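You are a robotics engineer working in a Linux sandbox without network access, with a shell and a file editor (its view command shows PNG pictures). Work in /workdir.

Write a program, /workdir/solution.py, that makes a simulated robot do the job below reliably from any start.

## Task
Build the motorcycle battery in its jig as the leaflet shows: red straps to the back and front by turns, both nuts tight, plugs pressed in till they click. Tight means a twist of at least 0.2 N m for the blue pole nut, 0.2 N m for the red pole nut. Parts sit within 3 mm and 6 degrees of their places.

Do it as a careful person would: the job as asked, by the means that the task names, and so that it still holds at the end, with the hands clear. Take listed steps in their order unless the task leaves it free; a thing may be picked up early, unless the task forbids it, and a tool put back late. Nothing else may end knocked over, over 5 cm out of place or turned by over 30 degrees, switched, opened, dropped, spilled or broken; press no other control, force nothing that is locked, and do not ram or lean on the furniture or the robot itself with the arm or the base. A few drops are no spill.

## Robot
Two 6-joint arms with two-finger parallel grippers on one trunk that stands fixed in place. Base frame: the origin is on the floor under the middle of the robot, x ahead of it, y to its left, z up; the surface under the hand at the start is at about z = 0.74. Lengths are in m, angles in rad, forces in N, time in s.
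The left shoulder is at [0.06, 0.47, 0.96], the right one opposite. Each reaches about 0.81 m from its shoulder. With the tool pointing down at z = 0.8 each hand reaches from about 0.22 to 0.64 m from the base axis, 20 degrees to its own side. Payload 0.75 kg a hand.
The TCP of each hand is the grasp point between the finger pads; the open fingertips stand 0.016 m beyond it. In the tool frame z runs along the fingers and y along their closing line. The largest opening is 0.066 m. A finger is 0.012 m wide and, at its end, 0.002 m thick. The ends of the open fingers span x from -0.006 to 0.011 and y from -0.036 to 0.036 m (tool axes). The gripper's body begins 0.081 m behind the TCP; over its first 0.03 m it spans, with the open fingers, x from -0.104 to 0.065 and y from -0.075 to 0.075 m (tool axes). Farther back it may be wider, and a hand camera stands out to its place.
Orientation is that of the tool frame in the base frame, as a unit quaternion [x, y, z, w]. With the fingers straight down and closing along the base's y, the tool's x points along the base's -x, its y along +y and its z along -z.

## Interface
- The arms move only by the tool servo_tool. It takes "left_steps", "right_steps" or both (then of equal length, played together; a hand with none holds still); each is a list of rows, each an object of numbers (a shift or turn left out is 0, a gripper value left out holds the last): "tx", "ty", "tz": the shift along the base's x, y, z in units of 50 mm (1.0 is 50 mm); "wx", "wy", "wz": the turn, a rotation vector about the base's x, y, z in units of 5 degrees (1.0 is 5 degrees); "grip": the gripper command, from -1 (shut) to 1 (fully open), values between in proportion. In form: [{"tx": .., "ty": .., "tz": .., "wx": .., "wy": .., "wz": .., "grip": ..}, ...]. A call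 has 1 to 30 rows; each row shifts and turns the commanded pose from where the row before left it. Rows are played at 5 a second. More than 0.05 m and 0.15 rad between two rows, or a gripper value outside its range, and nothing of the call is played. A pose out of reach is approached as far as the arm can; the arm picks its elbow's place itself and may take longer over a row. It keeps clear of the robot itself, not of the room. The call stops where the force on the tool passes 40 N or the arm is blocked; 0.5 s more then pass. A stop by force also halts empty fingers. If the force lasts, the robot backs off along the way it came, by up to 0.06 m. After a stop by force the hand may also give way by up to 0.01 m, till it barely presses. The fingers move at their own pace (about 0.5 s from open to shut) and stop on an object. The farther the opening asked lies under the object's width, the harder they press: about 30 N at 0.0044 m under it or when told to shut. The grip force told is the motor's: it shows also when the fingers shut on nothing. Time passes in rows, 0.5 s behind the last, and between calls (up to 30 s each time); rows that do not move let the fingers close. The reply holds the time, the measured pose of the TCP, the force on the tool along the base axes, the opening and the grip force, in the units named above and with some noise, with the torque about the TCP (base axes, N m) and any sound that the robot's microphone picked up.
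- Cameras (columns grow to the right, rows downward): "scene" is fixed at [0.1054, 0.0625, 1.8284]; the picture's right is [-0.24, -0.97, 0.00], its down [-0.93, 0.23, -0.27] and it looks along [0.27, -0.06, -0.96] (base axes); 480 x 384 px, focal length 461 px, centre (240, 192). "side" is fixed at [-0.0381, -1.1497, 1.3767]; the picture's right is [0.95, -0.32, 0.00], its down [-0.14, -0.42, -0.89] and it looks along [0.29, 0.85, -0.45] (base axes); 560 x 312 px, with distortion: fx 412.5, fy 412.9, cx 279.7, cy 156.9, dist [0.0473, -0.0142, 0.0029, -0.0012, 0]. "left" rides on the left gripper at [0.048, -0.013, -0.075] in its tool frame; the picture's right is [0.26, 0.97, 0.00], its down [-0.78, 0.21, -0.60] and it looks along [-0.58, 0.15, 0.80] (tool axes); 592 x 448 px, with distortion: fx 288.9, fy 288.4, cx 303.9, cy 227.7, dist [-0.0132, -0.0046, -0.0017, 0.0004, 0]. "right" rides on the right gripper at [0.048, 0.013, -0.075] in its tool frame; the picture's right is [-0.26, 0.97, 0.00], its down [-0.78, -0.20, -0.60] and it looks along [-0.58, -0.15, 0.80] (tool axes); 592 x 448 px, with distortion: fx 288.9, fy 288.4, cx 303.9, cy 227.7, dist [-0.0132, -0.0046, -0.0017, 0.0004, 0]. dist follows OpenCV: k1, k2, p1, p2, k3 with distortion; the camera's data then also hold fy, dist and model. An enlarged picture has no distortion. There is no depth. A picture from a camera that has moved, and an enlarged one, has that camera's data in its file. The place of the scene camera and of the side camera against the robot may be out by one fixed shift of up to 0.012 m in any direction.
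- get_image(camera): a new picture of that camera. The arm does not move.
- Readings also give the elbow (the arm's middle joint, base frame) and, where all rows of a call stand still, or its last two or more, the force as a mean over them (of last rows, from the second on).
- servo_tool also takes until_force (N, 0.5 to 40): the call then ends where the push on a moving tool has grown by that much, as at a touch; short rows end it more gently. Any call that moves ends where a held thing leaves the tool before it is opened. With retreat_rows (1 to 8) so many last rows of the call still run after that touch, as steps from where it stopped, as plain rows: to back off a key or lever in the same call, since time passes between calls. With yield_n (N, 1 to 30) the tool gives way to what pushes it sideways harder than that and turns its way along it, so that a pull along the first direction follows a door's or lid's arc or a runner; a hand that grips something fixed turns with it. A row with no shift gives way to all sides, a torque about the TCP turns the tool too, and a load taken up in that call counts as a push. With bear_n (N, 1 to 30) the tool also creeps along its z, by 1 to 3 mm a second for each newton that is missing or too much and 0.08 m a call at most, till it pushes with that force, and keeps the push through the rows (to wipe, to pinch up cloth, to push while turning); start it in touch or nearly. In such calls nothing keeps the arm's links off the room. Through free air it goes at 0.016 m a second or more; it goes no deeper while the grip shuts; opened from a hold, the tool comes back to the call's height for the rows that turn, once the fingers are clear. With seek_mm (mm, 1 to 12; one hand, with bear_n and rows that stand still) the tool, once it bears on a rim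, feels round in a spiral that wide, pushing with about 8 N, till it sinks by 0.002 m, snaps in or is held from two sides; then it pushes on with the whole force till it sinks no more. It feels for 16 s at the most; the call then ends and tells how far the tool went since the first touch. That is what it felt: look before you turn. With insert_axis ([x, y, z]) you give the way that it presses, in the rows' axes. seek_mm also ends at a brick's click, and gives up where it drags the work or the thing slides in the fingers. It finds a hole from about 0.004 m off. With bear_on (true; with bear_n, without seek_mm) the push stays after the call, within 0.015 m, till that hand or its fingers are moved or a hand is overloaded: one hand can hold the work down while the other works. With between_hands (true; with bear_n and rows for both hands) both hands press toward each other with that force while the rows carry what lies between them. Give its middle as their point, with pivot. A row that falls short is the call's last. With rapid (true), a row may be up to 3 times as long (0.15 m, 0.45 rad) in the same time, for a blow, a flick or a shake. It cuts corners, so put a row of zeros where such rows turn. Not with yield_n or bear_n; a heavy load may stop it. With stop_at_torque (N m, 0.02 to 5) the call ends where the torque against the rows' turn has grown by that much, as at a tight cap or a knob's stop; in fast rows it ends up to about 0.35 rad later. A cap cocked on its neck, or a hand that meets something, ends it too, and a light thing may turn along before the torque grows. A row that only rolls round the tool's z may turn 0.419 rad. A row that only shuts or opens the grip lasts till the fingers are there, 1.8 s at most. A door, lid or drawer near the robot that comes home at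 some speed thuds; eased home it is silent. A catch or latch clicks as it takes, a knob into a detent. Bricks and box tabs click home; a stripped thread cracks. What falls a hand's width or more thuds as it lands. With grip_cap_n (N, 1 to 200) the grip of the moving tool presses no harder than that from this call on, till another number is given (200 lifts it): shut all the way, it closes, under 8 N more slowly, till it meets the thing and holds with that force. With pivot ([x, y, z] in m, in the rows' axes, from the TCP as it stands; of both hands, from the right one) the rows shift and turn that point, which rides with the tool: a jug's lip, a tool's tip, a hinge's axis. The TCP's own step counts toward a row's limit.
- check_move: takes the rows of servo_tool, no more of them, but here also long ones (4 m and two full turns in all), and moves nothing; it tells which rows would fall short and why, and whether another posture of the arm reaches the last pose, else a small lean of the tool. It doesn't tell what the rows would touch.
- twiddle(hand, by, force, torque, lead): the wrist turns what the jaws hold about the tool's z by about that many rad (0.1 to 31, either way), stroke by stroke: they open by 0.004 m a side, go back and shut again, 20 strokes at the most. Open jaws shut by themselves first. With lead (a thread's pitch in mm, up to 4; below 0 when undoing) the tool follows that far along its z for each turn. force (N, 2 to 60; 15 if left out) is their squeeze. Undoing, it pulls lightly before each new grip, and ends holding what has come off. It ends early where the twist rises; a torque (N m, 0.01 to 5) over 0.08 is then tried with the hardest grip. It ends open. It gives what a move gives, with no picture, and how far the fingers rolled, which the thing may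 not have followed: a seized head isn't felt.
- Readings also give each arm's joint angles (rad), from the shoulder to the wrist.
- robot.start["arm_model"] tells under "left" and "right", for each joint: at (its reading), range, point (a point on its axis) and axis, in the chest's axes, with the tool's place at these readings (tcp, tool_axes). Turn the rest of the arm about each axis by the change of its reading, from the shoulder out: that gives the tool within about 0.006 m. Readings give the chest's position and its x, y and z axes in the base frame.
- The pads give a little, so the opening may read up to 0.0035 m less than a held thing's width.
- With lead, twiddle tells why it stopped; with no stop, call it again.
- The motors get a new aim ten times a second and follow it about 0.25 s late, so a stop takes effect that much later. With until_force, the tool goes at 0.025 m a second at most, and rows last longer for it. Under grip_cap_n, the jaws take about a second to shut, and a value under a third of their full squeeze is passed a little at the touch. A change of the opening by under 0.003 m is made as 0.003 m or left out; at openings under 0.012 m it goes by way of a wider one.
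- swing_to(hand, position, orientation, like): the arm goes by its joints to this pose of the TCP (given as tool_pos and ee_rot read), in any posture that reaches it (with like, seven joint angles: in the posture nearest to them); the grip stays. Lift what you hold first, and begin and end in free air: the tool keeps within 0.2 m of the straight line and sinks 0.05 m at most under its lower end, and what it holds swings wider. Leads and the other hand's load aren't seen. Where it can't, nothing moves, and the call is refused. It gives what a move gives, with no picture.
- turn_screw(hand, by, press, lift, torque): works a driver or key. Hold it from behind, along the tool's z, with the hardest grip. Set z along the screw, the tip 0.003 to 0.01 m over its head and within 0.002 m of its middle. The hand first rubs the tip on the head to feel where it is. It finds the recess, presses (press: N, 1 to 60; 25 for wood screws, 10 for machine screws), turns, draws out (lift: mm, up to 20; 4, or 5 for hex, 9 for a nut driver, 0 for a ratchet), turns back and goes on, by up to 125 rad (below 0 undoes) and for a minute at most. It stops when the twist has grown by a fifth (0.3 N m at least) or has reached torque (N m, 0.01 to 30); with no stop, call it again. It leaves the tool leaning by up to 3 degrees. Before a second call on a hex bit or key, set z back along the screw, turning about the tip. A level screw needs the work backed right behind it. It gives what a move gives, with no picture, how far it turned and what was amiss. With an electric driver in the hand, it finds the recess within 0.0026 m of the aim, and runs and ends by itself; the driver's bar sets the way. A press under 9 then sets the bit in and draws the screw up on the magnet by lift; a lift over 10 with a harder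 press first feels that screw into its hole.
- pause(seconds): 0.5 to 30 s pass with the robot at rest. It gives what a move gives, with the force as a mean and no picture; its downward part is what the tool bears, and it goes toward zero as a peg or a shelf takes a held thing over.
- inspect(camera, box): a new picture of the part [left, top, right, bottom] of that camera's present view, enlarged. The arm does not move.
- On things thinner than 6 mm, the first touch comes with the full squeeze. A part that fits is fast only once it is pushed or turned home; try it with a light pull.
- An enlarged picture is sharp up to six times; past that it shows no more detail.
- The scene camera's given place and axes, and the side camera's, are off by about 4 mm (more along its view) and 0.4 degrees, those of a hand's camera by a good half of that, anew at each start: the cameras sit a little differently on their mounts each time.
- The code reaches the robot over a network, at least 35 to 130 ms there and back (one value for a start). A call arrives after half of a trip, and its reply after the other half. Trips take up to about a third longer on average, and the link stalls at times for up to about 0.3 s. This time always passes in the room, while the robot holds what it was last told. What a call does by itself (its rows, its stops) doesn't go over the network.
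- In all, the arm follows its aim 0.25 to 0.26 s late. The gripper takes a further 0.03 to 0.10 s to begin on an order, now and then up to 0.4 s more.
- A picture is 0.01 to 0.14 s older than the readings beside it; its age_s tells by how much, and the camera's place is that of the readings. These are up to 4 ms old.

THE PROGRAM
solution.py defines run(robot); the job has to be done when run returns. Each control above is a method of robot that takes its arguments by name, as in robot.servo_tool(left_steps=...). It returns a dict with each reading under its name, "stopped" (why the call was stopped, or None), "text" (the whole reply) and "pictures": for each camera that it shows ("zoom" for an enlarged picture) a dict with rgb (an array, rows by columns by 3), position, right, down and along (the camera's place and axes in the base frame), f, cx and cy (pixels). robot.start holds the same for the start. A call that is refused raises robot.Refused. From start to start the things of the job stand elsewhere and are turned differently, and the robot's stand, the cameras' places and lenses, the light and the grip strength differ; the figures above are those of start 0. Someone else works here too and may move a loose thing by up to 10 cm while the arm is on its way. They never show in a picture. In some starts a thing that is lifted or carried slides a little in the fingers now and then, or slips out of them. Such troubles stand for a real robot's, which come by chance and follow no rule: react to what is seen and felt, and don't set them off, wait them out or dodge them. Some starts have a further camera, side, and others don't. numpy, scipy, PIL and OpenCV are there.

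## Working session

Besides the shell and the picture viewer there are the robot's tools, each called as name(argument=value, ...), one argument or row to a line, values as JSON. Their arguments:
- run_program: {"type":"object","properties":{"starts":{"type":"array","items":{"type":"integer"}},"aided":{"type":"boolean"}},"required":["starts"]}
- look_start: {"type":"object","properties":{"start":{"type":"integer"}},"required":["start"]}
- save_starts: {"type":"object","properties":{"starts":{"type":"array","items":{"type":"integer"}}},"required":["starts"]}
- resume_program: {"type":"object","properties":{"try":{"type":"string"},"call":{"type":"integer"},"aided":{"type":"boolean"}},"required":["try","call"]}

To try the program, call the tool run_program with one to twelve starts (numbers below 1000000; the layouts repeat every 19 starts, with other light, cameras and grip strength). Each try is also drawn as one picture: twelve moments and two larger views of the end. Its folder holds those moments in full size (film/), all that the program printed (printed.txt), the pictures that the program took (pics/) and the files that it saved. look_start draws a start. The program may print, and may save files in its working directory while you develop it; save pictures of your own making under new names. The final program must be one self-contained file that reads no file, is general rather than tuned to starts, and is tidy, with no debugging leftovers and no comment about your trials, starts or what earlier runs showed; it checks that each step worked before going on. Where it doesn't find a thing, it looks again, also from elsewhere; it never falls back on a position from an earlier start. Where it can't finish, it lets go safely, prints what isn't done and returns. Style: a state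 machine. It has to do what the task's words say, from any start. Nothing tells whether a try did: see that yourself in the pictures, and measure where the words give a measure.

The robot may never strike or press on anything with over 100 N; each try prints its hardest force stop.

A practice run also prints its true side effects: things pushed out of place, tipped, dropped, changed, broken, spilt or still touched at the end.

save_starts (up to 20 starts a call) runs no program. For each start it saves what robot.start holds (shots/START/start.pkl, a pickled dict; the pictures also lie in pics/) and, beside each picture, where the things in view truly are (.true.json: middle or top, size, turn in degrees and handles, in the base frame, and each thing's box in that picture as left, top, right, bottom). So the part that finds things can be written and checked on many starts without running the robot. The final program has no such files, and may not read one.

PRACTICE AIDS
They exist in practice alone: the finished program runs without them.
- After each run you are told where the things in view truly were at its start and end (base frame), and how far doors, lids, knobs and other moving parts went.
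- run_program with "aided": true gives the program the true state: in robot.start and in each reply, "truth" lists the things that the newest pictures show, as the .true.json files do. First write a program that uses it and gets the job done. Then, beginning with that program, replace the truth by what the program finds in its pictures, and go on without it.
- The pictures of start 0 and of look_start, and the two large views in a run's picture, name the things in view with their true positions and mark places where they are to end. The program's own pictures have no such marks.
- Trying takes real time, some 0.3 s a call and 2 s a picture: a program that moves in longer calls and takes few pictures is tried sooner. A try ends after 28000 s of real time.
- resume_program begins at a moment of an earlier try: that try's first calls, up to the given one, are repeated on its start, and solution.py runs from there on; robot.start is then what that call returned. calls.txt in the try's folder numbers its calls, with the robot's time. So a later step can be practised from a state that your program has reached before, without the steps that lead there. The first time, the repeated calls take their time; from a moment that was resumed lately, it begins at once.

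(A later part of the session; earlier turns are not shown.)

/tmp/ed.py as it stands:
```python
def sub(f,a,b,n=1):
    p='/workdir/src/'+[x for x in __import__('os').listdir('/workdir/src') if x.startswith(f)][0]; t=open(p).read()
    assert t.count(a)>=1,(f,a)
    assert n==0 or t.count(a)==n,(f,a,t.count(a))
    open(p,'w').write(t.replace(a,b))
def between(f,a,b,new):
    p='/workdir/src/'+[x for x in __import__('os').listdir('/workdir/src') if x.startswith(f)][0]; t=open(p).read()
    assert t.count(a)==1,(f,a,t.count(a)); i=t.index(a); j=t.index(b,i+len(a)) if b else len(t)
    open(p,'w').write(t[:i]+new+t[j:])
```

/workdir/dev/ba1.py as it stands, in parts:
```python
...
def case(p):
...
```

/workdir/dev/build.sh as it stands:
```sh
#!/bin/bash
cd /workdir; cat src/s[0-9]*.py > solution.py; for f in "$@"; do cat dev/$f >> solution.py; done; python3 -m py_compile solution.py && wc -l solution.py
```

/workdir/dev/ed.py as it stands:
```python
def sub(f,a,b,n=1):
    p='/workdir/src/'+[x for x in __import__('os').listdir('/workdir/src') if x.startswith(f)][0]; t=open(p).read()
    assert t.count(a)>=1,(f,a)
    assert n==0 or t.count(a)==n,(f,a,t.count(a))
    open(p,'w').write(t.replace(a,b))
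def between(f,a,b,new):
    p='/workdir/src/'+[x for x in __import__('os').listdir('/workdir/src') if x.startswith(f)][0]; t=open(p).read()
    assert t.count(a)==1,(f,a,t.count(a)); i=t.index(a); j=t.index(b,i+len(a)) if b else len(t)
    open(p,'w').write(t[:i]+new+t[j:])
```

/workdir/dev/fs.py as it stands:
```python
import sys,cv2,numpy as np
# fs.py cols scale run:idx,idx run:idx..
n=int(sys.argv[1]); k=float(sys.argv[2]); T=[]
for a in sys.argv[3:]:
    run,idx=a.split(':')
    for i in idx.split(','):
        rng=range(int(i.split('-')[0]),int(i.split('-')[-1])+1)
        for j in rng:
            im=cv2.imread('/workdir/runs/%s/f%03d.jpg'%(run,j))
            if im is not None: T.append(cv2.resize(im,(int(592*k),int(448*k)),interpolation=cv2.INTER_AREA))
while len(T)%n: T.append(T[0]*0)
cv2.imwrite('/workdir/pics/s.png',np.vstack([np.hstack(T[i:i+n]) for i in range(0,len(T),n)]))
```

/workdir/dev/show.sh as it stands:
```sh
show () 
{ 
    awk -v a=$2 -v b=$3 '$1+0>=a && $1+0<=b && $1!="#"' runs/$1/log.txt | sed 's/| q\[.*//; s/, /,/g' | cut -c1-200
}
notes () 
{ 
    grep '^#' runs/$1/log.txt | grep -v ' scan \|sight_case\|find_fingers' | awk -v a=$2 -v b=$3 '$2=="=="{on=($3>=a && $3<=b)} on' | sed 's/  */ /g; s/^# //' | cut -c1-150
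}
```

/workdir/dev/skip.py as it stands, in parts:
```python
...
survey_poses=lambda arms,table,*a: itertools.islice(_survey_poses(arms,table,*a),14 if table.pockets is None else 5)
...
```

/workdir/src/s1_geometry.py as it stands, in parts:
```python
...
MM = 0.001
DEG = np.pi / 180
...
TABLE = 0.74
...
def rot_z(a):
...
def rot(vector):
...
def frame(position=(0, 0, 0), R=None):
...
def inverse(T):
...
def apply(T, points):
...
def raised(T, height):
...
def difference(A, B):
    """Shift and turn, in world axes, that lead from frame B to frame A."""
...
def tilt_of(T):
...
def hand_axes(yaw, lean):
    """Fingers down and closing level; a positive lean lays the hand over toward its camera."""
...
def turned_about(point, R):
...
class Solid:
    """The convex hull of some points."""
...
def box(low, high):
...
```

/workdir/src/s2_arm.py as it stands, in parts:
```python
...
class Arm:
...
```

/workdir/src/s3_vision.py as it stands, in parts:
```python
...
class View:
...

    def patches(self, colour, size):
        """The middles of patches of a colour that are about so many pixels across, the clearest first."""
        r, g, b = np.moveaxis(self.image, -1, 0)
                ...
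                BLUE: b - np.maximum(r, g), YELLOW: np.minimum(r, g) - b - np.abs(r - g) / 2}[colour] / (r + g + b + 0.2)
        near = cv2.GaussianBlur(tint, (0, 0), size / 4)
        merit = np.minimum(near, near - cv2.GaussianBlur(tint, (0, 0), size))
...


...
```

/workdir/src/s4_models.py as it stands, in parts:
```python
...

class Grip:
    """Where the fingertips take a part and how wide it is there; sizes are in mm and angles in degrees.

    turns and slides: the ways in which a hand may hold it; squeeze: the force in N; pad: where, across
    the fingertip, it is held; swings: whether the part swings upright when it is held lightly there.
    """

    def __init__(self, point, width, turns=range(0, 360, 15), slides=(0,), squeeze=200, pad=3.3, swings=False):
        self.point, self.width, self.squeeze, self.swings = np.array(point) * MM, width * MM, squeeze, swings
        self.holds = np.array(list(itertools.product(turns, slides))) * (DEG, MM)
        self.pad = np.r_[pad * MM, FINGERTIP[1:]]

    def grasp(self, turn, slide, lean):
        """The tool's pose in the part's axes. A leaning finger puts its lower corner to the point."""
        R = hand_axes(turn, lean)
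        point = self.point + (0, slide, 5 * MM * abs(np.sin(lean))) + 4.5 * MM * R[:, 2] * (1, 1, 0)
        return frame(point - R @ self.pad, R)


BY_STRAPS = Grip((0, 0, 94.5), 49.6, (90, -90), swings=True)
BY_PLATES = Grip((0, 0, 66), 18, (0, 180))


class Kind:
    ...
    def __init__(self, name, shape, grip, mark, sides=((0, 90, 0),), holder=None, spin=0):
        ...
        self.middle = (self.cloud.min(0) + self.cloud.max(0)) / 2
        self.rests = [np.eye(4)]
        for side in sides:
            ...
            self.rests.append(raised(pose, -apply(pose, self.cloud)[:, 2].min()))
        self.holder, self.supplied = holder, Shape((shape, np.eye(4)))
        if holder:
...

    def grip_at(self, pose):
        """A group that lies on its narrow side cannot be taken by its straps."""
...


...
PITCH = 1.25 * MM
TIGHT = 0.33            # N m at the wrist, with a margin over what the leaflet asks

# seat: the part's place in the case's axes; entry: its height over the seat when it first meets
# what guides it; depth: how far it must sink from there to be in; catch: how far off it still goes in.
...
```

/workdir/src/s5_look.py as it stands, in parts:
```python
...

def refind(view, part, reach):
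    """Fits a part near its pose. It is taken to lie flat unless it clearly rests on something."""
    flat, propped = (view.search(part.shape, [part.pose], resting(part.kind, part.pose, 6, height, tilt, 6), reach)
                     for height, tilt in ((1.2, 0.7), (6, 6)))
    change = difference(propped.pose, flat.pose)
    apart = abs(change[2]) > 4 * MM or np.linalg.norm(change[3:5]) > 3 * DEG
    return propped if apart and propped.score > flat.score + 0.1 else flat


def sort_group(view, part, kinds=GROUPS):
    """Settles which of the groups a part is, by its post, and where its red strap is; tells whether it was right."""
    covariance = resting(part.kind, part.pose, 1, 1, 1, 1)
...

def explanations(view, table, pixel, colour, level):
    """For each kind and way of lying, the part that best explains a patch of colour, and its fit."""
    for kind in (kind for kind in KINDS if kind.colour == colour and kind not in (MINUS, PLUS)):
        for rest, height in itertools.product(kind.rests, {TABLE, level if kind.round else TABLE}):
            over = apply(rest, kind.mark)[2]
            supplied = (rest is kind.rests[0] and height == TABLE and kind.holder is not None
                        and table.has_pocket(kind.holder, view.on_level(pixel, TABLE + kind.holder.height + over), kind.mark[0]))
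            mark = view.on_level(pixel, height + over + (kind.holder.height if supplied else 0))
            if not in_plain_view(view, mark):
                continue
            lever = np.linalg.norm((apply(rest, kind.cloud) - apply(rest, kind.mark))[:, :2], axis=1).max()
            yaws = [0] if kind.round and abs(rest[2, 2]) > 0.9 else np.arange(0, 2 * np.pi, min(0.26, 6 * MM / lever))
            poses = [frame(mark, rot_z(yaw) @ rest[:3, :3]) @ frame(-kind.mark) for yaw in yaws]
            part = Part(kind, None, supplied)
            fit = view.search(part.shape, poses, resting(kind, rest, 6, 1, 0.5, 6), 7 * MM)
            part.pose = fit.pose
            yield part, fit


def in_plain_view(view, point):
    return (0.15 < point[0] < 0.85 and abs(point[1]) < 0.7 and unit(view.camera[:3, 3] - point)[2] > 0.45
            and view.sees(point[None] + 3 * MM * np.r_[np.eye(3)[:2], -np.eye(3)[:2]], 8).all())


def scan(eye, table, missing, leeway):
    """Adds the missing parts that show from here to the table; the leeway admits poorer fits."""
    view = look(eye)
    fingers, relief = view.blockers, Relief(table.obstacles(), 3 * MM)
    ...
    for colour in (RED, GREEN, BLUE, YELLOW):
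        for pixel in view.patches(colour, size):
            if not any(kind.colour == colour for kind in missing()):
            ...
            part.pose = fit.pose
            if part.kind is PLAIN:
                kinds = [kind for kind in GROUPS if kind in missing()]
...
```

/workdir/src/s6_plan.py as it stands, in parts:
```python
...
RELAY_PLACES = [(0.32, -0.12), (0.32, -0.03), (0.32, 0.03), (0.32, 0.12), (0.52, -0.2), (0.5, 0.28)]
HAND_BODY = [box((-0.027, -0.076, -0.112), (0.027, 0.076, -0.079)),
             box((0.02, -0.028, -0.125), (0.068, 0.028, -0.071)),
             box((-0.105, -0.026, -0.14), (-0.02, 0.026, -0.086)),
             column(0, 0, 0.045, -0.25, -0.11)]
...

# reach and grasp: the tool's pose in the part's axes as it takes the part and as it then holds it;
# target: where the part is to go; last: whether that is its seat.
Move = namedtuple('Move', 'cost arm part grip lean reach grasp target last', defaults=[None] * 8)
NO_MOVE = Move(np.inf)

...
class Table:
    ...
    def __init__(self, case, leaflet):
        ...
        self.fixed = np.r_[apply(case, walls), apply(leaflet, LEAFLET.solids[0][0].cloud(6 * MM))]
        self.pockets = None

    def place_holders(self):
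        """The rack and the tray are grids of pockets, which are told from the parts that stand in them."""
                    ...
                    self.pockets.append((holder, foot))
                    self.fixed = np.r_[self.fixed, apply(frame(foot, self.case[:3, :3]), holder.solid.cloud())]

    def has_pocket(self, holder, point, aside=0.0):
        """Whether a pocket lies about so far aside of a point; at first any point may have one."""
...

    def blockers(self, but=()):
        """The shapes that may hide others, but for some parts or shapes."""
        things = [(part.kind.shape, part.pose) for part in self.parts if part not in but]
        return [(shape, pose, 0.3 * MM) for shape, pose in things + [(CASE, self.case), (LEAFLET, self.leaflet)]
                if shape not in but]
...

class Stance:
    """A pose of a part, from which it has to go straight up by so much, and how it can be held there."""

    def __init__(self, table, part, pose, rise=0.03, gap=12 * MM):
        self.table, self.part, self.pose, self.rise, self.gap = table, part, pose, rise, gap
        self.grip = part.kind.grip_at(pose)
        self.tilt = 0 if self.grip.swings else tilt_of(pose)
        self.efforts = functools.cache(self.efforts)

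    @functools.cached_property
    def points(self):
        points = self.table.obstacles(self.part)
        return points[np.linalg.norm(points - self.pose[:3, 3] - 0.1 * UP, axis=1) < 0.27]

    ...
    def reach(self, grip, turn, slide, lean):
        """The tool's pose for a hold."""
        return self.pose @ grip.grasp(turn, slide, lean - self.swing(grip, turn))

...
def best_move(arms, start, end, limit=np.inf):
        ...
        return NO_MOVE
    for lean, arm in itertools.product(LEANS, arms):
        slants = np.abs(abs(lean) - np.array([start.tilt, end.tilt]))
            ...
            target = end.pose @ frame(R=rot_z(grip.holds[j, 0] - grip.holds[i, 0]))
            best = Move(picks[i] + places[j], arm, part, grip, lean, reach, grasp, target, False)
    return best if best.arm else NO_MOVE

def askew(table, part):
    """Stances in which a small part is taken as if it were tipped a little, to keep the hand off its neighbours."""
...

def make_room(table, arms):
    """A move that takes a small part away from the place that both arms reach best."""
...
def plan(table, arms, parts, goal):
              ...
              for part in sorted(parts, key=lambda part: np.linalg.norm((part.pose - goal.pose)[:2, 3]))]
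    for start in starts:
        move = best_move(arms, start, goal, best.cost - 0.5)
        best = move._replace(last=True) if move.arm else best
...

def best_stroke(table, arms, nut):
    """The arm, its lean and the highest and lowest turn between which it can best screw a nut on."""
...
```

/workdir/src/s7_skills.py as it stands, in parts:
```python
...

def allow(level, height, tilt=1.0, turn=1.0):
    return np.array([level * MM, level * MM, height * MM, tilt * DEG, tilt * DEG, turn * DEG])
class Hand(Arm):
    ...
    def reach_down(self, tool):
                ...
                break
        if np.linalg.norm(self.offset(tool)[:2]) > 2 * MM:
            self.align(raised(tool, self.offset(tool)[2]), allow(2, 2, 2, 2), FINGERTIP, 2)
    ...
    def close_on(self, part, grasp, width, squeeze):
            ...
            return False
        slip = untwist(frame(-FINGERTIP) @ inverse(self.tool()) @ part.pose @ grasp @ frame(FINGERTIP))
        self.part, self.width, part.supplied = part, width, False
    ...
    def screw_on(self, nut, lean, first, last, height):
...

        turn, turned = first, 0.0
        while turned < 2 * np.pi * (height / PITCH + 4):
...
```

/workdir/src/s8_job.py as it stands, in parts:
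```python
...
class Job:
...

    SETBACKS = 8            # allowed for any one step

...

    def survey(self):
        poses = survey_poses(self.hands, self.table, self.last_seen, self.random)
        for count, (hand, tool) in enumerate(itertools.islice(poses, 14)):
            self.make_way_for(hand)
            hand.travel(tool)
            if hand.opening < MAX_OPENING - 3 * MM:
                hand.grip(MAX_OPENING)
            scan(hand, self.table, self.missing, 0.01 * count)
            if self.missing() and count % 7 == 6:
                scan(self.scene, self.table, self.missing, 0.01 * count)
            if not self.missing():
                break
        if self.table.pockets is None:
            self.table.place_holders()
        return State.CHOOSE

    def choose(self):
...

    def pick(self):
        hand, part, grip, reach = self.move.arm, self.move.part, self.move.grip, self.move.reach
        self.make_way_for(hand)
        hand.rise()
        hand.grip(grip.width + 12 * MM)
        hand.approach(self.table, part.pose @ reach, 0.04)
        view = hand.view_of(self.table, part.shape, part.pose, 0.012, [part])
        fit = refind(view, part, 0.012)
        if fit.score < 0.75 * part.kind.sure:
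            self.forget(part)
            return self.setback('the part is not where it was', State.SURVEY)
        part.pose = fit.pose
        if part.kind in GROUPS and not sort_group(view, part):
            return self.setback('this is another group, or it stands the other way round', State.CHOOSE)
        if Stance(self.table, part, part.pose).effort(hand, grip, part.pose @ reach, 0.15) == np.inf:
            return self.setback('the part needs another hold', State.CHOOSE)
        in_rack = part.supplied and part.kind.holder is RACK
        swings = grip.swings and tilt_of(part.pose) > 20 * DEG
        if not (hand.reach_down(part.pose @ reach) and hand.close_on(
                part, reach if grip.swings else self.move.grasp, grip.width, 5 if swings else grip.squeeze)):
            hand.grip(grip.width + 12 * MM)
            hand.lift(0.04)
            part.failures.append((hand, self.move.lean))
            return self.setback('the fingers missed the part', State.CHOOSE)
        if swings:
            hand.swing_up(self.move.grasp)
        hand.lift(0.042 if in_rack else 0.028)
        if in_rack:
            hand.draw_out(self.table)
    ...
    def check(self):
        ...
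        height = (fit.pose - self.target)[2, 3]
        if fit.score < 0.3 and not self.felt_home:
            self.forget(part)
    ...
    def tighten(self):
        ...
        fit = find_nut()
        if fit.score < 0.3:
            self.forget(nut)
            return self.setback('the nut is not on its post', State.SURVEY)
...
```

```bash
cd /workdir; sed -n '1363,1460p;1771,1920p' runs/031_start16/log.txt | grep '^#' | sed 's/  */ /g; s/^# //' | cut -c1-130 | awk '$2!="scan" || $4>0.4' | head -70; python3 dev/fs.py 3 0.6 031_start16:424,445,509
```

```text
lost f424 [-0.082 -0.289 0.012] tilt 180
== 907 SURVEY plug in cell 6 1483s cpu 203 275MB
425 scan plug 0.55 15 [-0.5 0.2 -0. 0. -0. -0. ] true [0.433, -0.25, 0.752] tilt 180 off [ 6. -1. -0.]
426 scan plug 0.70 23 [-1.1 0.6 -1.8 1.4 2.1 0. ] true [0.433, -0.25, 0.752] tilt 180 off [ 5. -1. -2.]
428 scan bush 0.53 23 [ 1.8 -0.9 15.5 0.4 -2.1 0. ] true [0.49, -0.018, 0.878] tilt 0 off [ -51. -233. -118.]
429 scan plug 0.72 26 [-0.3 0.1 0.2 0. -0.2 0. ] true [0.433, -0.25, 0.752] tilt 180 off [ 4. -0. 0.]
430 scan plug 0.76 28 [-0.1 0.1 1.8 -0.1 -0.5 -0. ] true [0.433, -0.25, 0.752] tilt 180 off [ 5. -1. 2.]
missing {}
== 912 CHOOSE plug in cell 6 1489s cpu 206 275MB
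move right lean 25 cost 2.3 True [ 0.3975 -0.3149 0.7467] [ 0.536 -0.0187 0.866 ]
== 912 PICK plug in cell 6 1491s cpu 208 275MB
433 pick plug 0.80 30 [2.7 1.4 0.4 0. 0.1 0. ] true [0.394, -0.313, 0.759] tilt 0 off [ 6. -0. 0.]
434 pick plug 0.87 34 [2.4 1.7 0.5 0.9 1.1 0. ] true [0.394, -0.313, 0.759] tilt 0 off [ 6. -0. 0.]
reach_down True [0.8 1. 1. ]
== 922 FIT plug in cell 6 1499s cpu 208 275MB
435 inspect_hold plug 0.70 20 [-0.5 -0.6 0.5 -0.8 0.8 0. ] true [0.53, -0.018, 0.906] tilt 1 off [ 5. 0. -1.]
436 register cover 0.61 50 [-0.7 1.5 0.6 -0. 0.1 -0.9] true [0.51, 0.04, 0.86] tilt 0 off [ 5. 0. -0.]
tap [0.6 0.5 3.3] aim [0. 0.] entry 11.0
push_till_click 0.1 True
== 934 CHECK plug in cell 6 1514s cpu 208 275MB
437 check plug 0.78 28 [ 1. 0.3 0.8 -0.8 0.6 0. ] true [0.531, -0.017, 0.879] tilt 0 off [ 5. -0. 0.]
== 935 CHOOSE plug in cell 5 1515s cpu 208 275MB
move right lean 29 cost 3.8 True [ 0.4697 -0.349 0.7467] [0.536 0.0043 0.866 ]
== 935 PICK plug in cell 5 1518s cpu 211 275MB
438 pick plug 0.85 33 [ 0.3 2.5 0.4 -0.2 0.1 0. ] true [0.433, -0.25, 0.752] tilt 180 off [ 37. -97. 7.]
439 pick plug 0.89 35 [ 0.2 2.2 0.5 -0.8 0.4 0. ] true [0.433, -0.25, 0.752] tilt 180 off [ 37. -97. 7.]
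reach_down True [-0.5 -0.7 0.2]
== 945 FIT plug in cell 5 1525s cpu 211 275MB
440 inspect_hold plug 0.74 22 [-0.2 -0.7 1. -0.8 0.3 -0. ] true [0.531, -0.017, 0.879] tilt 0 off [ 8. 19. 40.]
441 register cover 0.76 50 [-0.3 1. 0.9 0.1 0. -0.4] true [0.511, 0.04, 0.86] tilt 0 off [ 4. -0. -0.]
tap [-0.6 -1. 3. ] aim [0. 0.] entry 11.0
push_till_click 0.2 True
== 956 CHECK plug in cell 5 1540s cpu 211 275MB
442 check plug 0.70 22 [ 0.4 0.1 -0.3 -0.5 0.2 0. ] true [0.531, -0.017, 0.879] tilt 0 off [ 5. 22. -0.]
== 957 CHOOSE plug in cell 4 1541s cpu 211 275MB
move right lean 35 cost 4.4 True [ 0.4332 -0.3494 0.7467] [0.5361 0.0273 0.866 ]
== 957 PICK plug in cell 4 1545s cpu 213 275MB
443 pick plug 0.88 34 [ 0.7 2.8 0.5 -0.1 0. 0. ] true [0.433, -0.25, 0.752] tilt 180 off [ 1. -97. 7.]
444 pick plug 0.91 36 [ 0.6 2.5 0.6 -0.8 0.4 0. ] true [0.433, -0.25, 0.752] tilt 180 off [ 1. -97. 7.]
reach_down True [1.1 0.1 0.1]
== 967 FIT plug in cell 4 1552s cpu 214 275MB
DROP plug [-0.027 -0.196 0.034]
raised Lost()
== 969 LOST plug in cell 4 1554s cpu 214 275MB
SETBACK no such part is in sight
== 1147 SURVEY plug in cell 1 1795s cpu 266 275MB
missing {'plug': 1}
== 1170 CHOOSE plug in cell 1 1835s cpu 279 275MB
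SETBACK no such part is in sight
== 1170 SURVEY plug in cell 1 1835s cpu 279 275MB
631 scan plug 0.44 10 [ 1. -1.4 1.2 -5.6 3.2 4.2] true [0.532, -0.018, 0.879] tilt 0 off [ -49. -156. -130.]
637 scan plug 0.42 7 [ -3.8 0.5 0.3 -3.8 -11. 0. ] true [0.532, -0.018, 0.879] tilt 0 off [ -49. -152. -126.]
645 scan plug 0.51 12 [ 0.9 6.2 -1.5 12.7 -0. -0. ] true [0.532, -0.018, 0.879] tilt 0 off [ -46. -151. -129.]
675 scan plug 0.58 11 [-1.6 -2.4 0.5 -5.2 3. 0. ] true [0.532, -0.018, 0.879] tilt 0 off [ -46. -152. -127.]
681 scan plug 0.69 16 [ 1.1 2.1 4.3 -8.1 4.8 -0. ] true [0.532, -0.018, 0.879] tilt 0 off [ -44. -150. -123.]
missing {}
== 1195 CHOOSE plug in cell 1 1878s cpu 294 275MB
move right lean -130 cost 14.4 False [ 0.4885 -0.1663 0.7683] [ 0.4024 -0.126 0.7488]
== 1195 PICK plug in cell 1 1882s cpu 297 275MB
682 pick plug 0.23 -4 [-1.8 1.5 0. 0. 0. -0. ] true [0.532, -0.018, 0.879] tilt 0 off [ -46. -149. -123.]
683 pick plug 0.28 -1 [ 0.1 6.1 -5.5 -1.2 0.7 -0. ] true [0.532, -0.018, 0.879] tilt 0 off [ -45. -144. -128.]
SETBACK the part is not where it was
== 1199 SURVEY plug in cell 1 1887s cpu 297 275MB
```

View /workdir/pics/s.png

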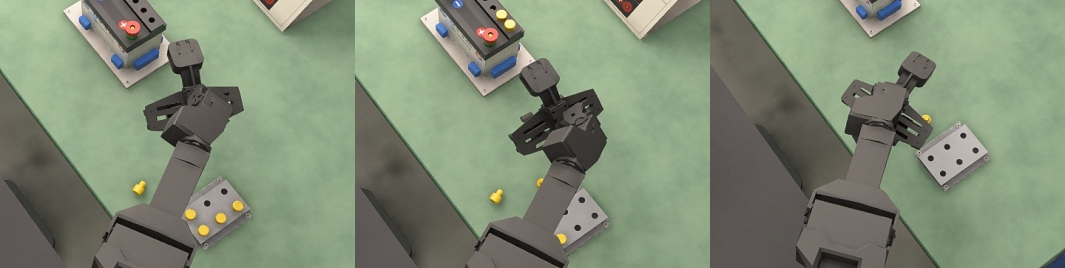

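```bash
cd /workdir; python3 dev/fs.py 3 0.6 031_start16:631,637,645,675,681,683; ls runs/031_start16 | grep -v '^f[0-9]\|^ck'; python3 - <<'E'
import json,glob
E
grep -i 'plug' runs/031_start16/*.txt | grep -v log.txt | tail -8 | cut -c1-200
```

```text
calls.txt
data.pkl
film
film.png
log.txt
pics
printed.txt
solution.py
runs/031_start16/printed.txt:lost f406 [-0.019  0.057  0.153] tilt 2 drop [-0.033 -0.211  0.032] 906 plug in cell 6: the part slipped from the fingers
runs/031_start16/printed.txt:lost f424 [-0.082 -0.289  0.012] tilt 180 drop [-0.027 -0.196  0.034] 971 plug in cell 4: the part slipped from the fingers
runs/031_start16/printed.txt:lost f445 [-0.082 -0.289  0.012] tilt 180 drop [-0.141 -0.261  0.028] 1037 plug in cell 3: the part slipped from the fingers
runs/031_start16/printed.txt:lost f509 [-0.157 -0.263  0.008] tilt 90 1147 plug in cell 1: no such part is in sight
runs/031_start16/printed.txt:1170 plug in cell 1: no such part is in sight
runs/031_start16/printed.txt:1199 plug in cell 1: the part is not where it was
```

View /workdir/pics/s.png

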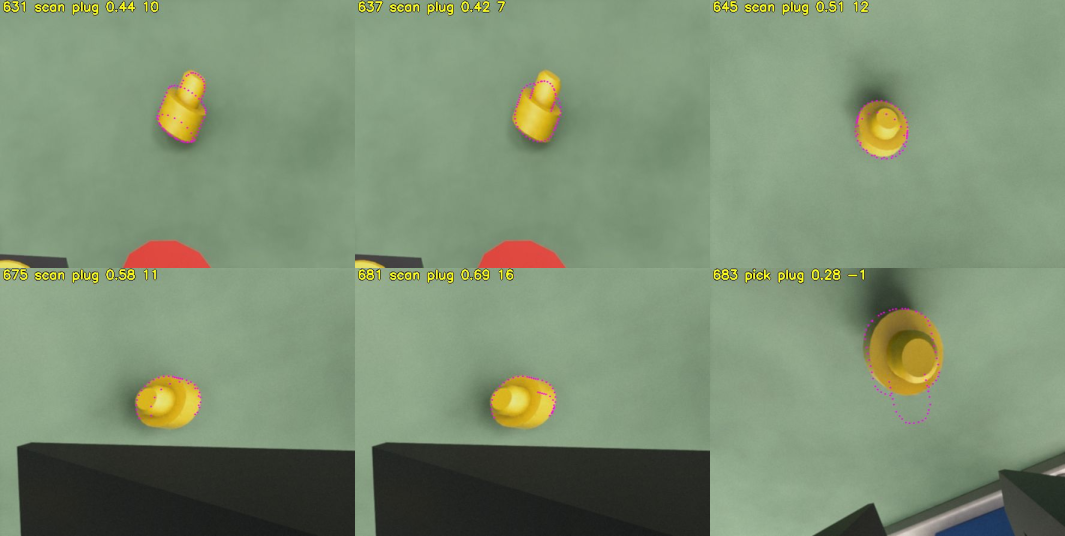

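```bash
cd /workdir; . dev/show.sh; cat runs/03[01]*/log.txt | grep '^# reach_down True' | sed 's/.*\[//; s/\]//' | awk '{print $3}' | sort -n | awk '{a[NR]=$1} END{for(i=1;i<=10;i++) printf "%s ",a[i]; print "...",a[int(NR/2)],"...",a[NR-5],a[NR-2],a[NR],NR}'; grep -n -B9 'reach_down True .*-8.7\]' runs/031_start14/log.txt | sed 's/| q\[.*//; s/, /,/g' | cut -c1-210; grep -B14 'raised Lost' runs/031_start16/log.txt | grep -B14 -A1 'T-\?0.3' | sed 's/| q\[.*//; s/, /,/g' | cut -c1-190 | tail -14
```

```text
-8.7 -5.9 -5.6 -4.4 -4.3 -4.3 -3.8 -3.7 -3.5 -3.2 ... -1. ... 2.2 3.8 4.5 221
1712-913 1818 l  17x[116.4,-462.9,-88.4,-13.8,-15.7,-75.1] | [373.2,-44.6,931.5] F[-2.0,3.9,-0.4] T0.0 o30.1 |  
1713-914 1820 l  7x[2.4,1.0,-125.3,0.1,0.3,-0.2] | [377.1,-45.5,815.7] F[0.3,-0.6,1.0] T-0.02 o30.1 |  
1714-# 835 pick plug 0.62 21 [-1.4 -0.4 -0.7 -0.   0.1  0. ] true [0.373,-0.048,0.752] tilt 0 off [-9. 10. -1.]
1715-# 836 pick plug 0.79 33 [-1.6 -0.1 -1.3  2.3  1.3 -0. ] true [0.373,-0.048,0.752] tilt 0 off [-9. 10. -1.]
1716-916 1822 l  5x[-6.3,-1.9,-25.9,0.2,0.5,-0.7] | [371.3,-47.5,789.7] F[0.5,-0.5,1.1] T-0.01 o30.1 |  
1717-917 1824 l  3x[2.8,2.4,-8.9,0.1,0.0,0.1] | [371.0,-46.6,778.9] F[0.0,-1.1,0.3] T-0.06 o30.1 |  
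1718-918 1825 l until_f=6 4x[1.4,0.4,-11.7,-0.0,-0.0,0.1] | [371.3,-44.6,764.2] F[-0.2,1.5,0.7] T-0.02 o30.1 |  
1719-919 1826 l  2x[3.2,-4.6,4.9,-1.0,-0.7,0.1] | [374.4,-46.2,765.9] F[-1.6,2.6,1.6] T-0.03 o30.1 |  
1720-920 1827 l  2x[-5.3,3.1,-10.6,1.0,0.7,-0.1] | [373.6,-45.5,761.2] F[0.8,-0.9,0.3] T0.02 o30.1 |  
1721:# reach_down True [ 1.5  0.9 -8.7]
520 992 r  15x[-147.1,40.0,160.5,2.2,-2.0,-28.6] | [587.8,-42.0,900.6] F[-1.7,-1.4,-0.4] T-0.03 o0.0 | stopped in row 5: the held thing left the tool 
# raised Lost()
--
676 1295 l  3x[0.0,0.0,0.0,0.0,0.0,-3.0] | [489.5,104.9,906.1] F[-5.6,4.5,1.8] T0.27 o22.8 |  
677 1296 l  3x[0.0,0.0,0.0,0.0,0.0,-3.0] | [489.3,105.5,906.3] F[-5.2,5.0,1.3] T0.01 o21.8 |  
678 1298 l  3x[0.0,0.0,0.0,0.0,0.0,-3.0] | [489.3,106.0,906.4] F[-7.1,5.6,-0.5] T0.05 o21.4 |  
679 1299 l  3x[0.0,0.0,0.0,0.0,0.0,-3.0] | [489.6,106.7,906.6] F[-6.8,6.4,0.3] T0.1 o21.1 |  
680 1300 l  3x[0.0,0.0,0.0,0.0,0.0,-3.0] | [489.9,107.2,906.8] F[-7.6,6.8,2.2] T0.1 o20.7 |  
681 1301 l  3x[0.0,0.0,0.0,0.0,0.0,-3.0] | [490.0,107.5,907.1] F[-9.2,7.4,0.5] T0.18 o20.4 |  
682 1302 l  3x[0.0,0.0,0.0,0.0,0.0,-3.0] | [490.7,107.7,907.1] F[-10.3,9.2,2.2] T0.23 o20.1 |  
683 1303 l  3x[0.0,0.0,0.0,0.0,0.0,-3.0] | [491.2,108.1,907.5] F[-11.8,9.3,1.7] T0.23 o20.1 |  
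684 1305 l  3x[0.0,0.0,0.0,0.0,0.0,-3.0] | [491.6,108.2,907.9] F[-10.2,10.1,1.2] T0.25 o20.1 |  
685 1306 l  3x[0.0,0.0,0.0,0.0,0.0,-3.0] | [492.7,108.9,908.3] F[-9.4,10.2,3.4] T0.33 o19.7 |  
686 1307 l  3x[0.0,0.0,0.0,0.0,0.0,-3.0] | [495.9,114.0,908.6] F[-11.5,12.8,4.6] T0.01 o8.8 |  
```

```bash
cd /workdir; grep -B24 'raised Lost' runs/031_start16/log.txt | grep -B24 -A1 'T0.33' | sed 's/| q\[.*//; s/, /,/g' | cut -c1-170 | head -14; echo; for r in 031_start3 031_start4 031_start14 031_start17; do grep -B14 '^# screw_on True' runs/$r/log.txt | grep -v '^--' | awk '/3x\[0.0, 0.0, 0.0, 0.0, 0.0, -3.0\]|stop_at/{for(i=1;i<=NF;i++) if($i ~ /^T-?[0-9]/) printf "%s/%s ",$i,$(i+1)} /screw_on/{print $0}'; done | sed 's/T//g; s/o//g'
```

```text
519 990 r  4x[-0.7,-1.8,33.2,-0.2,0.2,-0.4] | [621.9,-55.7,773.7] F[4.2,2.4,-2.3] T-0.04 o15.0 |  
# == 519 FIT bush on the plus post 906s cpu 180 275MB
520 992 r  15x[-147.1,40.0,160.5,2.2,-2.0,-28.6] | [587.8,-42.0,900.6] F[-1.7,-1.4,-0.4] T-0.03 o0.0 | stopped in row 5: the held thing left the tool 
# raised Lost()
--
666 1284 l stop_at=0.2 22x[3.7,2.8,3.5,-5.1,-9.5,-164.9] | [489.5,102.7,905.0] F[-1.3,0.1,0.2] T-0.04 o22.4 | stopped in row 10: the torque grew by the amount asked 
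667 1285 l  3x[0.0,0.0,0.0,0.0,0.0,-3.0] | [489.6,102.9,905.0] F[-3.3,2.2,1.3] T0.19 o22.4 |  
668 1286 l  3x[0.0,0.0,0.0,0.0,0.0,-3.0] | [489.7,103.1,905.1] F[-3.1,2.5,1.1] T0.19 o22.4 |  
669 1287 l  3x[0.0,0.0,0.0,0.0,0.0,-3.0] | [489.8,103.2,905.3] F[-3.4,1.8,0.1] T0.25 o22.4 |  
670 1288 l  3x[0.0,0.0,0.0,0.0,0.0,-3.0] | [489.9,103.2,905.2] F[-2.4,1.7,-0.5] T0.27 o22.4 |  
671 1290 l  3x[0.0,0.0,0.0,0.0,0.0,-3.0] | [490.0,103.3,905.4] F[-1.9,1.3,-0.8] T0.29 o22.4 |  
672 1291 l  3x[0.0,0.0,0.0,0.0,0.0,-3.0] | [490.1,103.4,905.5] F[-3.3,2.7,0.1] T0.3 o22.4 |  
673 1292 l  3x[0.0,0.0,0.0,0.0,0.0,-3.0] | [489.8,103.7,905.7] F[-3.3,2.6,0.2] T0.32 o22.4 |  
674 1293 l  3x[0.0,0.0,0.0,0.0,0.0,-3.0] | [489.4,104.4,905.9] F[-4.0,2.7,-3.0] T0.3 o22.8 |  

0.02/23.8 0.04/23.8 -0.12/22.4 0.12/22.4 0.2/22.4 0.27/22.1 0.29/22.1 0.32/22.1 0.34/22.4 # screw_n rue lean 0 8.1..2.9 h 7.3
0.11/22.4 -0.18/22.4 0.19/22.1 0.24/22.1 0.18/22.1 0.28/22.1 0.29/22.1 0.24/22.1 0.34/22.4 0.37/22.4 # screw_n rue lean 20 8.4..6.0 h 7.6
-0.16/22.4 0.13/22.4 0.22/22.4 0.23/22.4 0.25/22.4 0.28/22.4 0.31/22.4 0.34/22.4 # screw_n rue lean 0 8.1..2.9 h 7.3
0.25/23.5 0.14/22.7 0.22/22.4 0.15/22.1 0.14/22.1 0.19/22.1 0.22/22.1 0.23/22.1 0.3/21.6 0.1/21.6 0.22/21.6 0.27/21.9 0.33/21.9 # screw_n rue lean 0 7.9..2.6 h 7.8
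0.28/23.6 0.24/23.9 0.25/23.9 0.17/23.9 0.13/23.9 0.16/23.6 0.11/23.6 0.05/23.2 0.01/22.9 0.0/22.6 0.16/22.3 0.28/22.3 0.37/22.3 # screw_n rue lean 0 8.1..2.9 h 7.2
0.08/22.3 -0.23/22.3 0.15/22.0 0.32/22.3 0.27/22.3 0.35/22.3 # screw_n rue lean 14 6.8..4.5 h 8.0
0.3/23.7 0.29/23.9 0.25/23.9 0.22/23.9 0.23/23.9 0.08/23.4 0.13/23.4 0.1/22.9 0.08/22.6 0.1/22.4 0.15/22.1 0.28/22.1 0.37/22.4 # screw_n rue lean 0 8.1..2.9 h 7.4
0.02/23.4 0.02/23.4 -0.12/22.1 0.03/22.1 0.34/22.1 # screw_n rue lean 0 7.9..2.6 h 8.2
```

```bash
cd /workdir; rm -rf src_old5; cp -r src src_old5; cat > /tmp/e.py <<'E'
exec(open('/workdir/dev/ed.py').read())
# models
between('s4','class Grip:','BY_STRAPS =','''class Grip:
    """Where the fingertips take a part and how wide it is there; sizes are in mm and angles in degrees.

    turns and slides: the ways in which a hand may hold it; squeeze: the force in N; pad: where, across
    the fingertip, it is held; swings: whether the part swings upright when it is held lightly there;
    by_ends: whether the fingers close along the part's upright axis.
    """

    def __init__(self, point, width, turns=range(0, 360, 15), slides=(0,), squeeze=200, pad=3.3, swings=False,
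                 by_ends=False):
        self.point, self.width, self.squeeze = np.array(point) * MM, width * MM, squeeze
        self.holds = np.array(list(itertools.product(turns, slides))) * (DEG, MM)
        self.pad = np.r_[pad * MM, FINGERTIP[1:]]
        self.swings, self.by_ends = swings, by_ends

    def grasp(self, turn, slide, lean):
        """The tool's pose in the part's axes. A leaning finger puts its lower corner to the point."""
        R = hand_axes(turn, lean) @ rot_z(self.by_ends * np.pi / 2)
        corner = 0 if self.by_ends else 5 * MM * abs(np.sin(lean))
        return frame(self.point + (0, slide, corner) + 4.5 * MM * R[:, 2] * (1, 1, 0) - R @ self.pad, R)


''')
between('s4','        self.rests = [np.eye(4)]','        self.holder, self.supplied','''        self.rests = [np.eye(4)] + [self.laid(side) for side in sides]
        self.leanings = [self.laid((0, tilt, 0)) for tilt in (22, 45, 67, 112, 135, 157) if self.round]
        self.end_grip = Grip(self.middle / MM, 2 * self.middle[2] / MM, squeeze=grip.squeeze, by_ends=True)
''')
sub('s4','''    def grip_at(self, pose):''','''    def laid(self, turn):
        """The pose in which it touches the ground when it is turned from upright."""
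        pose = frame(R=rot(np.array(turn) * DEG)) @ frame(-self.middle)
        return raised(pose, -apply(pose, self.cloud)[:, 2].min())

    def grip_at(self, pose):''')
# vision
sub('s3','''    def patches(self, colour, size):
        """The middles of patches of a colour that are about so many pixels across, the clearest first."""''','''    def patches(self, colour, size, known):
        """The middles of patches of a colour that are about so many pixels across, the clearest first.

        What some known clouds of points cover is left out.
        """''')
sub('s3','''        near = cv2.GaussianBlur(tint, (0, 0), size / 4)''','''        for cloud in known:
            cv2.fillConvexPoly(tint, cv2.convexHull(np.int32(np.clip(self.pixels(cloud), -1, self.size))), 0)
        near = cv2.GaussianBlur(tint, (0, 0), size / 4)''')
between('s5','def refind(','def sort_group','''def refind(view, part, reach):
    """Fits a part near its pose. It is taken to lie as it did unless it clearly rests on something else."""
    flat, propped = (view.search(part.shape, [part.pose], resting(part.kind, part.pose, 6, height, tilt, 6), reach)
                     for height, tilt in ((1.2, 0.7), (6, 6)))
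    change = difference(propped.pose, flat.pose)
    if abs(change[2]) < 4 * MM and np.linalg.norm(change[3:5]) < 3 * DEG:
        return max(flat, propped, key=lambda fit: fit.evidence)._replace(pose=flat.pose)
    return propped._replace(evidence=propped.evidence - 3) if propped.score > flat.score + 0.1 else flat


''')
between('s5','def explanations(','def in_plain_view','''def explanations(view, table, pixel, colour, level):
    """For each kind and way of lying, the part that best explains a patch of colour, its fit and how odd that way is."""
    def poses(kind, rest, height):
        mark = view.on_level(pixel, height + apply(rest, kind.mark)[2])
        lever = np.linalg.norm((apply(rest, kind.cloud) - apply(rest, kind.mark))[:, :2], axis=1).max()
        step = min(0.3 / max(np.sin(tilt_of(rest)), 0.01) if kind.round else 0.26, 6 * MM / lever if not kind.round else 7)
        return [frame(mark, rot_z(yaw) @ rest[:3, :3]) @ frame(-kind.mark)
                for yaw in np.arange(0, 2 * np.pi, step) if in_plain_view(view, mark)]

    for kind in (kind for kind in KINDS if kind.colour == colour and kind not in (MINUS, PLUS)):
        heights = {TABLE, level if kind.round else TABLE}
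        ways = [(False, poses(kind, rest, height), 1, 0.5, 2 * (rest is not kind.rests[0] or kind.holder is not None))
                for rest, height in itertools.product(kind.rests, heights)]
        if kind.holder and table.has_pocket(kind.holder, view.on_level(pixel, TABLE + kind.holder.height + kind.mark[2]),
                                            kind.mark[0]):
            ways = [(True, poses(kind, np.eye(4), TABLE + kind.holder.height), 1, 0.5, 0)] + ways[len(heights):]
        ways += [(False, [pose for rest in kind.leanings for pose in poses(kind, rest, height)], 4, 10, 5) for height in heights]
        for supplied, starts, height, tilt, oddness in ways:
            if starts:
                part = Part(kind, None, supplied)
                fit = view.search(part.shape, starts, resting(kind, starts[0], 6, height, tilt, max(tilt, 6)), 7 * MM,
                                  count=3 + len(starts) // 25)
                part.pose = fit.pose
                yield part, fit, oddness


''')
between('s5','        for pixel in view.patches(colour, size):','            if part.kind is PLAIN:','''        known = [apply(part.pose, part.kind.cloud) for part in table.parts if part.kind.round and part.kind.colour == colour]
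        for pixel in view.patches(colour, size, known):
            if not any(kind.colour == colour for kind in missing()):
                break
            if table.explains(view, pixel, colour):
                continue
            view.blockers = fingers + table.blockers()
            rivals = [rival for rival in explanations(view, table, pixel, colour, relief.level(view, pixel)) if rival[1].score > 0.3]
            rivals = sorted(rivals, key=lambda rival: rival[2] - rival[1].evidence)[:5]
            if not rivals:
                continue
            first = rivals[0][0]
            close = look(eye, around(first.shape, first.pose, 0.04 if first.kind is PLAIN else 0.012))
            close.blockers += table.blockers()
            part, fit, _ = min(((part, refind(close, part, 4 * MM), oddness) for part, _, oddness in rivals),
                               key=lambda rival: rival[2] - rival[1].evidence)
            part.pose = fit.pose
''')
# planning
between('s6','HAND_BODY = [','             box((-0.105','''HAND_BODY = [Solid([oblong((-x, x), (-y, y), z) for x, y in ((0.021, 0.076), (0.033, 0.01)) for z in (-0.112, -0.0795)]),
             box((0.02, -0.025, -0.12), (0.067, 0.025, -0.071)),
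''')
between('s6','# reach and grasp:','NO_MOVE =','''# gap: how much wider than the part the fingers open; reach and grasp: the tool's pose in the part's axes as
# it takes the part and as it then holds it; target: where the part is to go; last: whether that is its seat.
Move = namedtuple('Move', 'cost arm part grip gap lean reach grasp target last', defaults=[None] * 9)
''')
between('s6','class Stance:','    @functools.cached_property','''class Stance:
    """A pose of a part, from which it has to go straight up by so much, and how it can be held there.

    gap: how much wider than the part the fingers are around it; aside: how far it is off their middle.
    """

    def __init__(self, table, part, pose, rise=0.03, gap=12 * MM, aside=0.0, grip=None):
        self.table, self.part, self.pose, self.rise, self.gap, self.aside = table, part, pose, rise, gap, aside
        self.grip = grip or part.kind.grip_at(pose)
        self.tilt = 0 if self.grip.swings else tilt_of(pose)
        self.efforts = functools.cache(self.efforts)

''')
sub('s6',"return self.pose @ grip.grasp(turn, slide, lean - self.swing(grip, turn))","return self.pose @ grip.grasp(turn, slide, lean - self.swing(grip, turn)) @ frame((0, self.aside, 0))")
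sub('s6',"    for lean, arm in itertools.product(LEANS, arms):","    for lean, arm in itertools.product((np.pi / 2, -np.pi / 2) if grip.by_ends else LEANS, arms):")
sub('s6',"arm, part, grip, lean, reach, grasp, target, False)","arm, part, grip, start.gap, lean, reach, grasp, target, False)")
between('s6','def askew(','def make_room','''def awkward(table, part):
    """Costs and stances in which the fingers, as they shut, have to push or turn a small part into their grip."""
    kind = part.kind
    for grip, side, yaw in itertools.product((kind.grip, kind.end_grip), (0, -1, 1), (0, -1, 1)):
        gap = MAX_OPENING - grip.width if side else 12 * MM
        pose = turned_about(apply(part.pose, kind.middle), rot_z(25 * DEG * yaw)) @ part.pose
        yield (2 * abs(side) + 3 * abs(yaw) * np.sin(tilt_of(pose)),
               Stance(table, part, pose, gap=gap, aside=side * (gap / 2 - 6 * MM), grip=grip))


def relay(arms, starts, spots, goal, best):
    """The first move of a way over spots on the table, if one is easier than the best move so far."""
    detour = 8.0 if goal.part.kind.holder else 4.0
    reached = [(cost, start, None) for cost, start in starts]
    while reached:
        cost, stance, first = reached.pop(min(range(len(reached)), key=lambda k: reached[k][0]))
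        if cost >= best.cost:
            break
        if first and stance not in spots:
            continue
        spots = [spot for spot in spots if spot is not stance]
        move = best_move(arms, stance, goal, best.cost - cost)
        if move.arm:
            best = (first or move._replace(last=True))._replace(cost=cost + move.cost)
        for spot in spots if cost + detour < best.cost and cost < 4 * detour else ():
            move = best_move(arms, stance, spot, best.cost - cost - detour)
            if move.arm:
                reached.append((cost + detour + move.cost, spot, first or move))
    return best


''')
between('s6','''    for start in starts:
        rests =''','def best_stroke','''    for start, plain in [(start, True) for start in starts] + [(start, False) for start in starts if kind.round]:
        rests = [rest for rest in kind.rests if tilt_of(rest) < min(start.tilt + 0.7, 2)
                 and (kind.round or max(rest[2, 2], rest[2, :3] @ start.pose[2, :3]) > 0.7)]
        spots = [spot for rest in rests for spot in table.free_spots(start.part, rest)] if best.cost > 4 else []
        best = relay(arms, [(0, start)] if plain else awkward(table, start.part), spots, goal, best)
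        if best.arm:
            return best
    return NO_MOVE if kind.round else make_room(table, arms)


''')
sub('s6','''        self.pockets = None
''','''        self.pockets = None
        self.holders = Shape()
''')
sub('s6','''holder.solid.cloud())]
''','''holder.solid.cloud())]
                    self.holders.solids.append((holder.screen if holder is TRAY else holder.solid, inverse(frame(foot, self.case[:3, :3]))))
''')
sub('s6',"things + [(CASE, self.case), (LEAFLET, self.leaflet)]","things + [(CASE, self.case), (LEAFLET, self.leaflet), (self.holders, np.eye(4))]")
# skills
between('s7','        if np.linalg.norm(self.offset(tool)[:2]) > 2 * MM:','        slip = untwist','''        if np.linalg.norm(self.offset(tool)[:2]) > 2 * MM or self.offset(tool)[2] < -3 * MM:
            self.align(raised(tool, max(self.offset(tool)[2], 0)), allow(2, 2.5, 2, 2), FINGERTIP, 3)
        return np.linalg.norm(self.offset(tool)[:2]) < 5 * MM and abs(self.offset(tool)[2]) < 4 * MM

    def close_on(self, part, grasp, width, squeeze):
        """Shuts the fingers, gently till they have centred the part, and tells whether they have it."""
        for _ in range(3):
            self.grip(0, grip_cap_n=LIGHT)
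            if self.opening < width + 3 * MM:
                break
        if squeeze > LIGHT:
            self.grip(0, grip_cap_n=squeeze)
        if not width - 7 * MM < self.opening < width + 3 * MM:
            return False
''')
sub('s7','''def allow(level''','''LIGHT = 5           # N with which the fingers push a part about, or let it swing


def allow(level''')
between('s7','        turn, turned = first, 0.0','',
'''        turn, turned, firm = first, 0.0, 0
        while turned < 2 * np.pi * (height / PITCH + 4):
            rise = max(height - turned / (2 * np.pi) * PITCH, 0)
            self.play(arc(turn, first, rise))
            self.align(grasp(first, rise), allow(1.2, 2, 2, 5), grip.pad, 2)
            self.grip(0, grip_cap_n=grip.squeeze)
            if self.opening < grip.width - 4 * MM:
                return False
            before = self.q[5]
            free = self.play(arc(first, last, rise, (first - last) / (2 * np.pi) * PITCH), True, stop_at_torque=0.2)
            turn = last if free else turn_now(first - min(abs(self.q[5] - before), first - last))
            turned += first - turn
            while not free and turn > last and self.opening > grip.width - 3.5 * MM:
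                self.servo([{'wz': -0.6}, {}, {}], pivot=(seat - self.tool())[:3, 3].tolist())
                turn -= 0.6 * 5 * DEG
                torque = self.torque @ self.tool()[:3, 2] / self.tool()[2, 2]
                firm += torque > FIRM
                if torque > TIGHT or firm > 4:
                    self.grip(grip.width + 9 * MM)
                    return True
            self.grip(grip.width + 9 * MM)
        return False
''')
sub('s4','''TIGHT = 0.33            # N m at the wrist, with a margin over what the leaflet asks
''','''TIGHT = 0.33            # N m at the wrist, with a margin over what the leaflet asks
FIRM = 0.28             # this does as well if it is read several times, as when the fingers begin to slip
''')
# job
sub('s8','SETBACKS = 8 ','SETBACKS = 12')
between('s8','    def survey(self):','        if self.table.pockets is None:','''    def survey(self):
        if self.move and self.move.arm:
            scan(self.move.arm, self.table, self.missing, 0)
        poses = survey_poses(self.hands, self.table, self.last_seen, self.random)
        for count in range(14):
            if not self.missing():
                break
            hand, tool = next(poses)
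            self.make_way_for(hand)
            hand.travel(tool)
            if hand.opening < MAX_OPENING - 3 * MM:
                hand.grip(MAX_OPENING)
            scan(hand, self.table, self.missing, 0.01 * count)
            if self.missing() and count % 7 == 6:
                scan(self.scene, self.table, self.missing, 0.01 * count)
''')
between('s8','    def pick(self):','        if swings:\n','''    def pick(self):
        hand, part, grip, gap, reach = self.move.arm, self.move.part, self.move.grip, self.move.gap, self.move.reach
        self.make_way_for(hand)
        hand.rise()
        hand.grip(grip.width + gap)
        hand.approach(self.table, part.pose @ reach, 0.04)
        for other in self.table.neighbours(part) + [part]:
            view = hand.view_of(self.table, other.shape, other.pose, 0.012, [other])
            fit = refind(view, other, 0.012)
            found = fit.score > other.kind.sure * max(0.75, other.kind.round - 0.04 * self.setbacks)
            if found:
                other.pose = fit.pose
        if not found:
            self.forget(part)
            return self.setback('the part is not where it was', State.SURVEY)
        if part.kind in GROUPS and not sort_group(view, part):
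            return self.setback('this is another group, or it stands the other way round', State.CHOOSE)
        if Stance(self.table, part, part.pose, gap=gap).effort(hand, grip, part.pose @ reach, 0.15) == np.inf:
            return self.setback('the part needs another hold', State.CHOOSE)
        in_rack = part.supplied and part.kind.holder is RACK
        swings = grip.swings and tilt_of(part.pose) > 20 * DEG
        if not (hand.reach_down(part.pose @ reach) and hand.close_on(
                part, reach if grip.swings else self.move.grasp, grip.width, LIGHT if swings else grip.squeeze)):
            hand.grip(grip.width + gap)
            hand.lift(0.04)
            part.failures.append((hand, self.move.lean))
            return self.setback('the fingers missed the part', State.CHOOSE)
''')
sub('s8',"if fit.score < 0.3 and not self.felt_home:","if fit.score < 0.75 * part.kind.sure and not self.felt_home:")
sub('s8',"        if fit.score < 0.3:\n","        if fit.score < 0.75 * nut.kind.sure:\n")
sub('s6','''    def blockers(self, but=()):''','''    def neighbours(self, part):
        """The small loose parts close to one."""
        return [other for other in self.parts if other is not part and other.kind.round and not (other.fitted or other.supplied)
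                and np.linalg.norm((other.pose - part.pose)[:3, 3]) < 0.05]

    def blockers(self, but=()):''')
E
python3 /tmp/e.py && dev/build.sh w.py && grep -n 'tilt\|DROP' runs/031_start14/log.txt | grep 'tilt [1-9][0-9]' | grep -v 'tilt 90\|tilt 180' | cut -c1-140 | head
```

```text
2235 solution.py
1608:# lost f769 [-0.074 -0.366  0.024] tilt 31
1617:# 774 scan plug 0.31 0 [ 1.6  1.8  0.1 -0.   0.  -0. ] true [0.427, -0.216, 0.764] tilt 31 off [-11.   7.   5.]
1618:# 775 scan plug 0.53 13 [  7.9   3.   -0.9   1.7 -14.3  -0. ] true [0.427, -0.216, 0.764] tilt 31 off [-8.  7.  4.]
1619:# 776 scan plug 0.33 2 [3.7 1.9 0.1 0.  0.  0. ] true [0.427, -0.216, 0.764] tilt 31 off [-5.  9. -5.]
1620:# 777 scan plug 0.43 7 [  6.3   1.9  -0.3  -0.9 -10.7  -0. ] true [0.427, -0.216, 0.764] tilt 31 off [-4.  9. -6.]
1794:# 846 pick plug 0.73 25 [ 1.1  1.6 -0.1 -0.2  0.   0. ] true [0.427, -0.216, 0.764] tilt 31 off [ -5. -21.  -5.]
1795:# 847 pick plug 0.79 29 [ 1.1  1.3 -0.3 -1.1  0.4  0. ] true [0.427, -0.216, 0.764] tilt 31 off [ -5. -21.  -5.]
1804:# 848 inspect_hold plug 0.82 17 [-1.2 -0.1 -0.2  0.2  1.4 -0. ] true [0.427, -0.216, 0.764] tilt 31 off [-62. 180.  28.]
1818:# 849 pick plug 0.74 26 [-1.3  0.8 -0.7 -0.1  0.1  0. ] true [0.427, -0.216, 0.764] tilt 31 off [-59. 180. -13.]
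1819:# 850 pick plug 0.80 30 [-1.4  0.8 -1.3  0.6  1.2  0. ] true [0.427, -0.216, 0.764] tilt 31 off [-59. 179. -13.]
```

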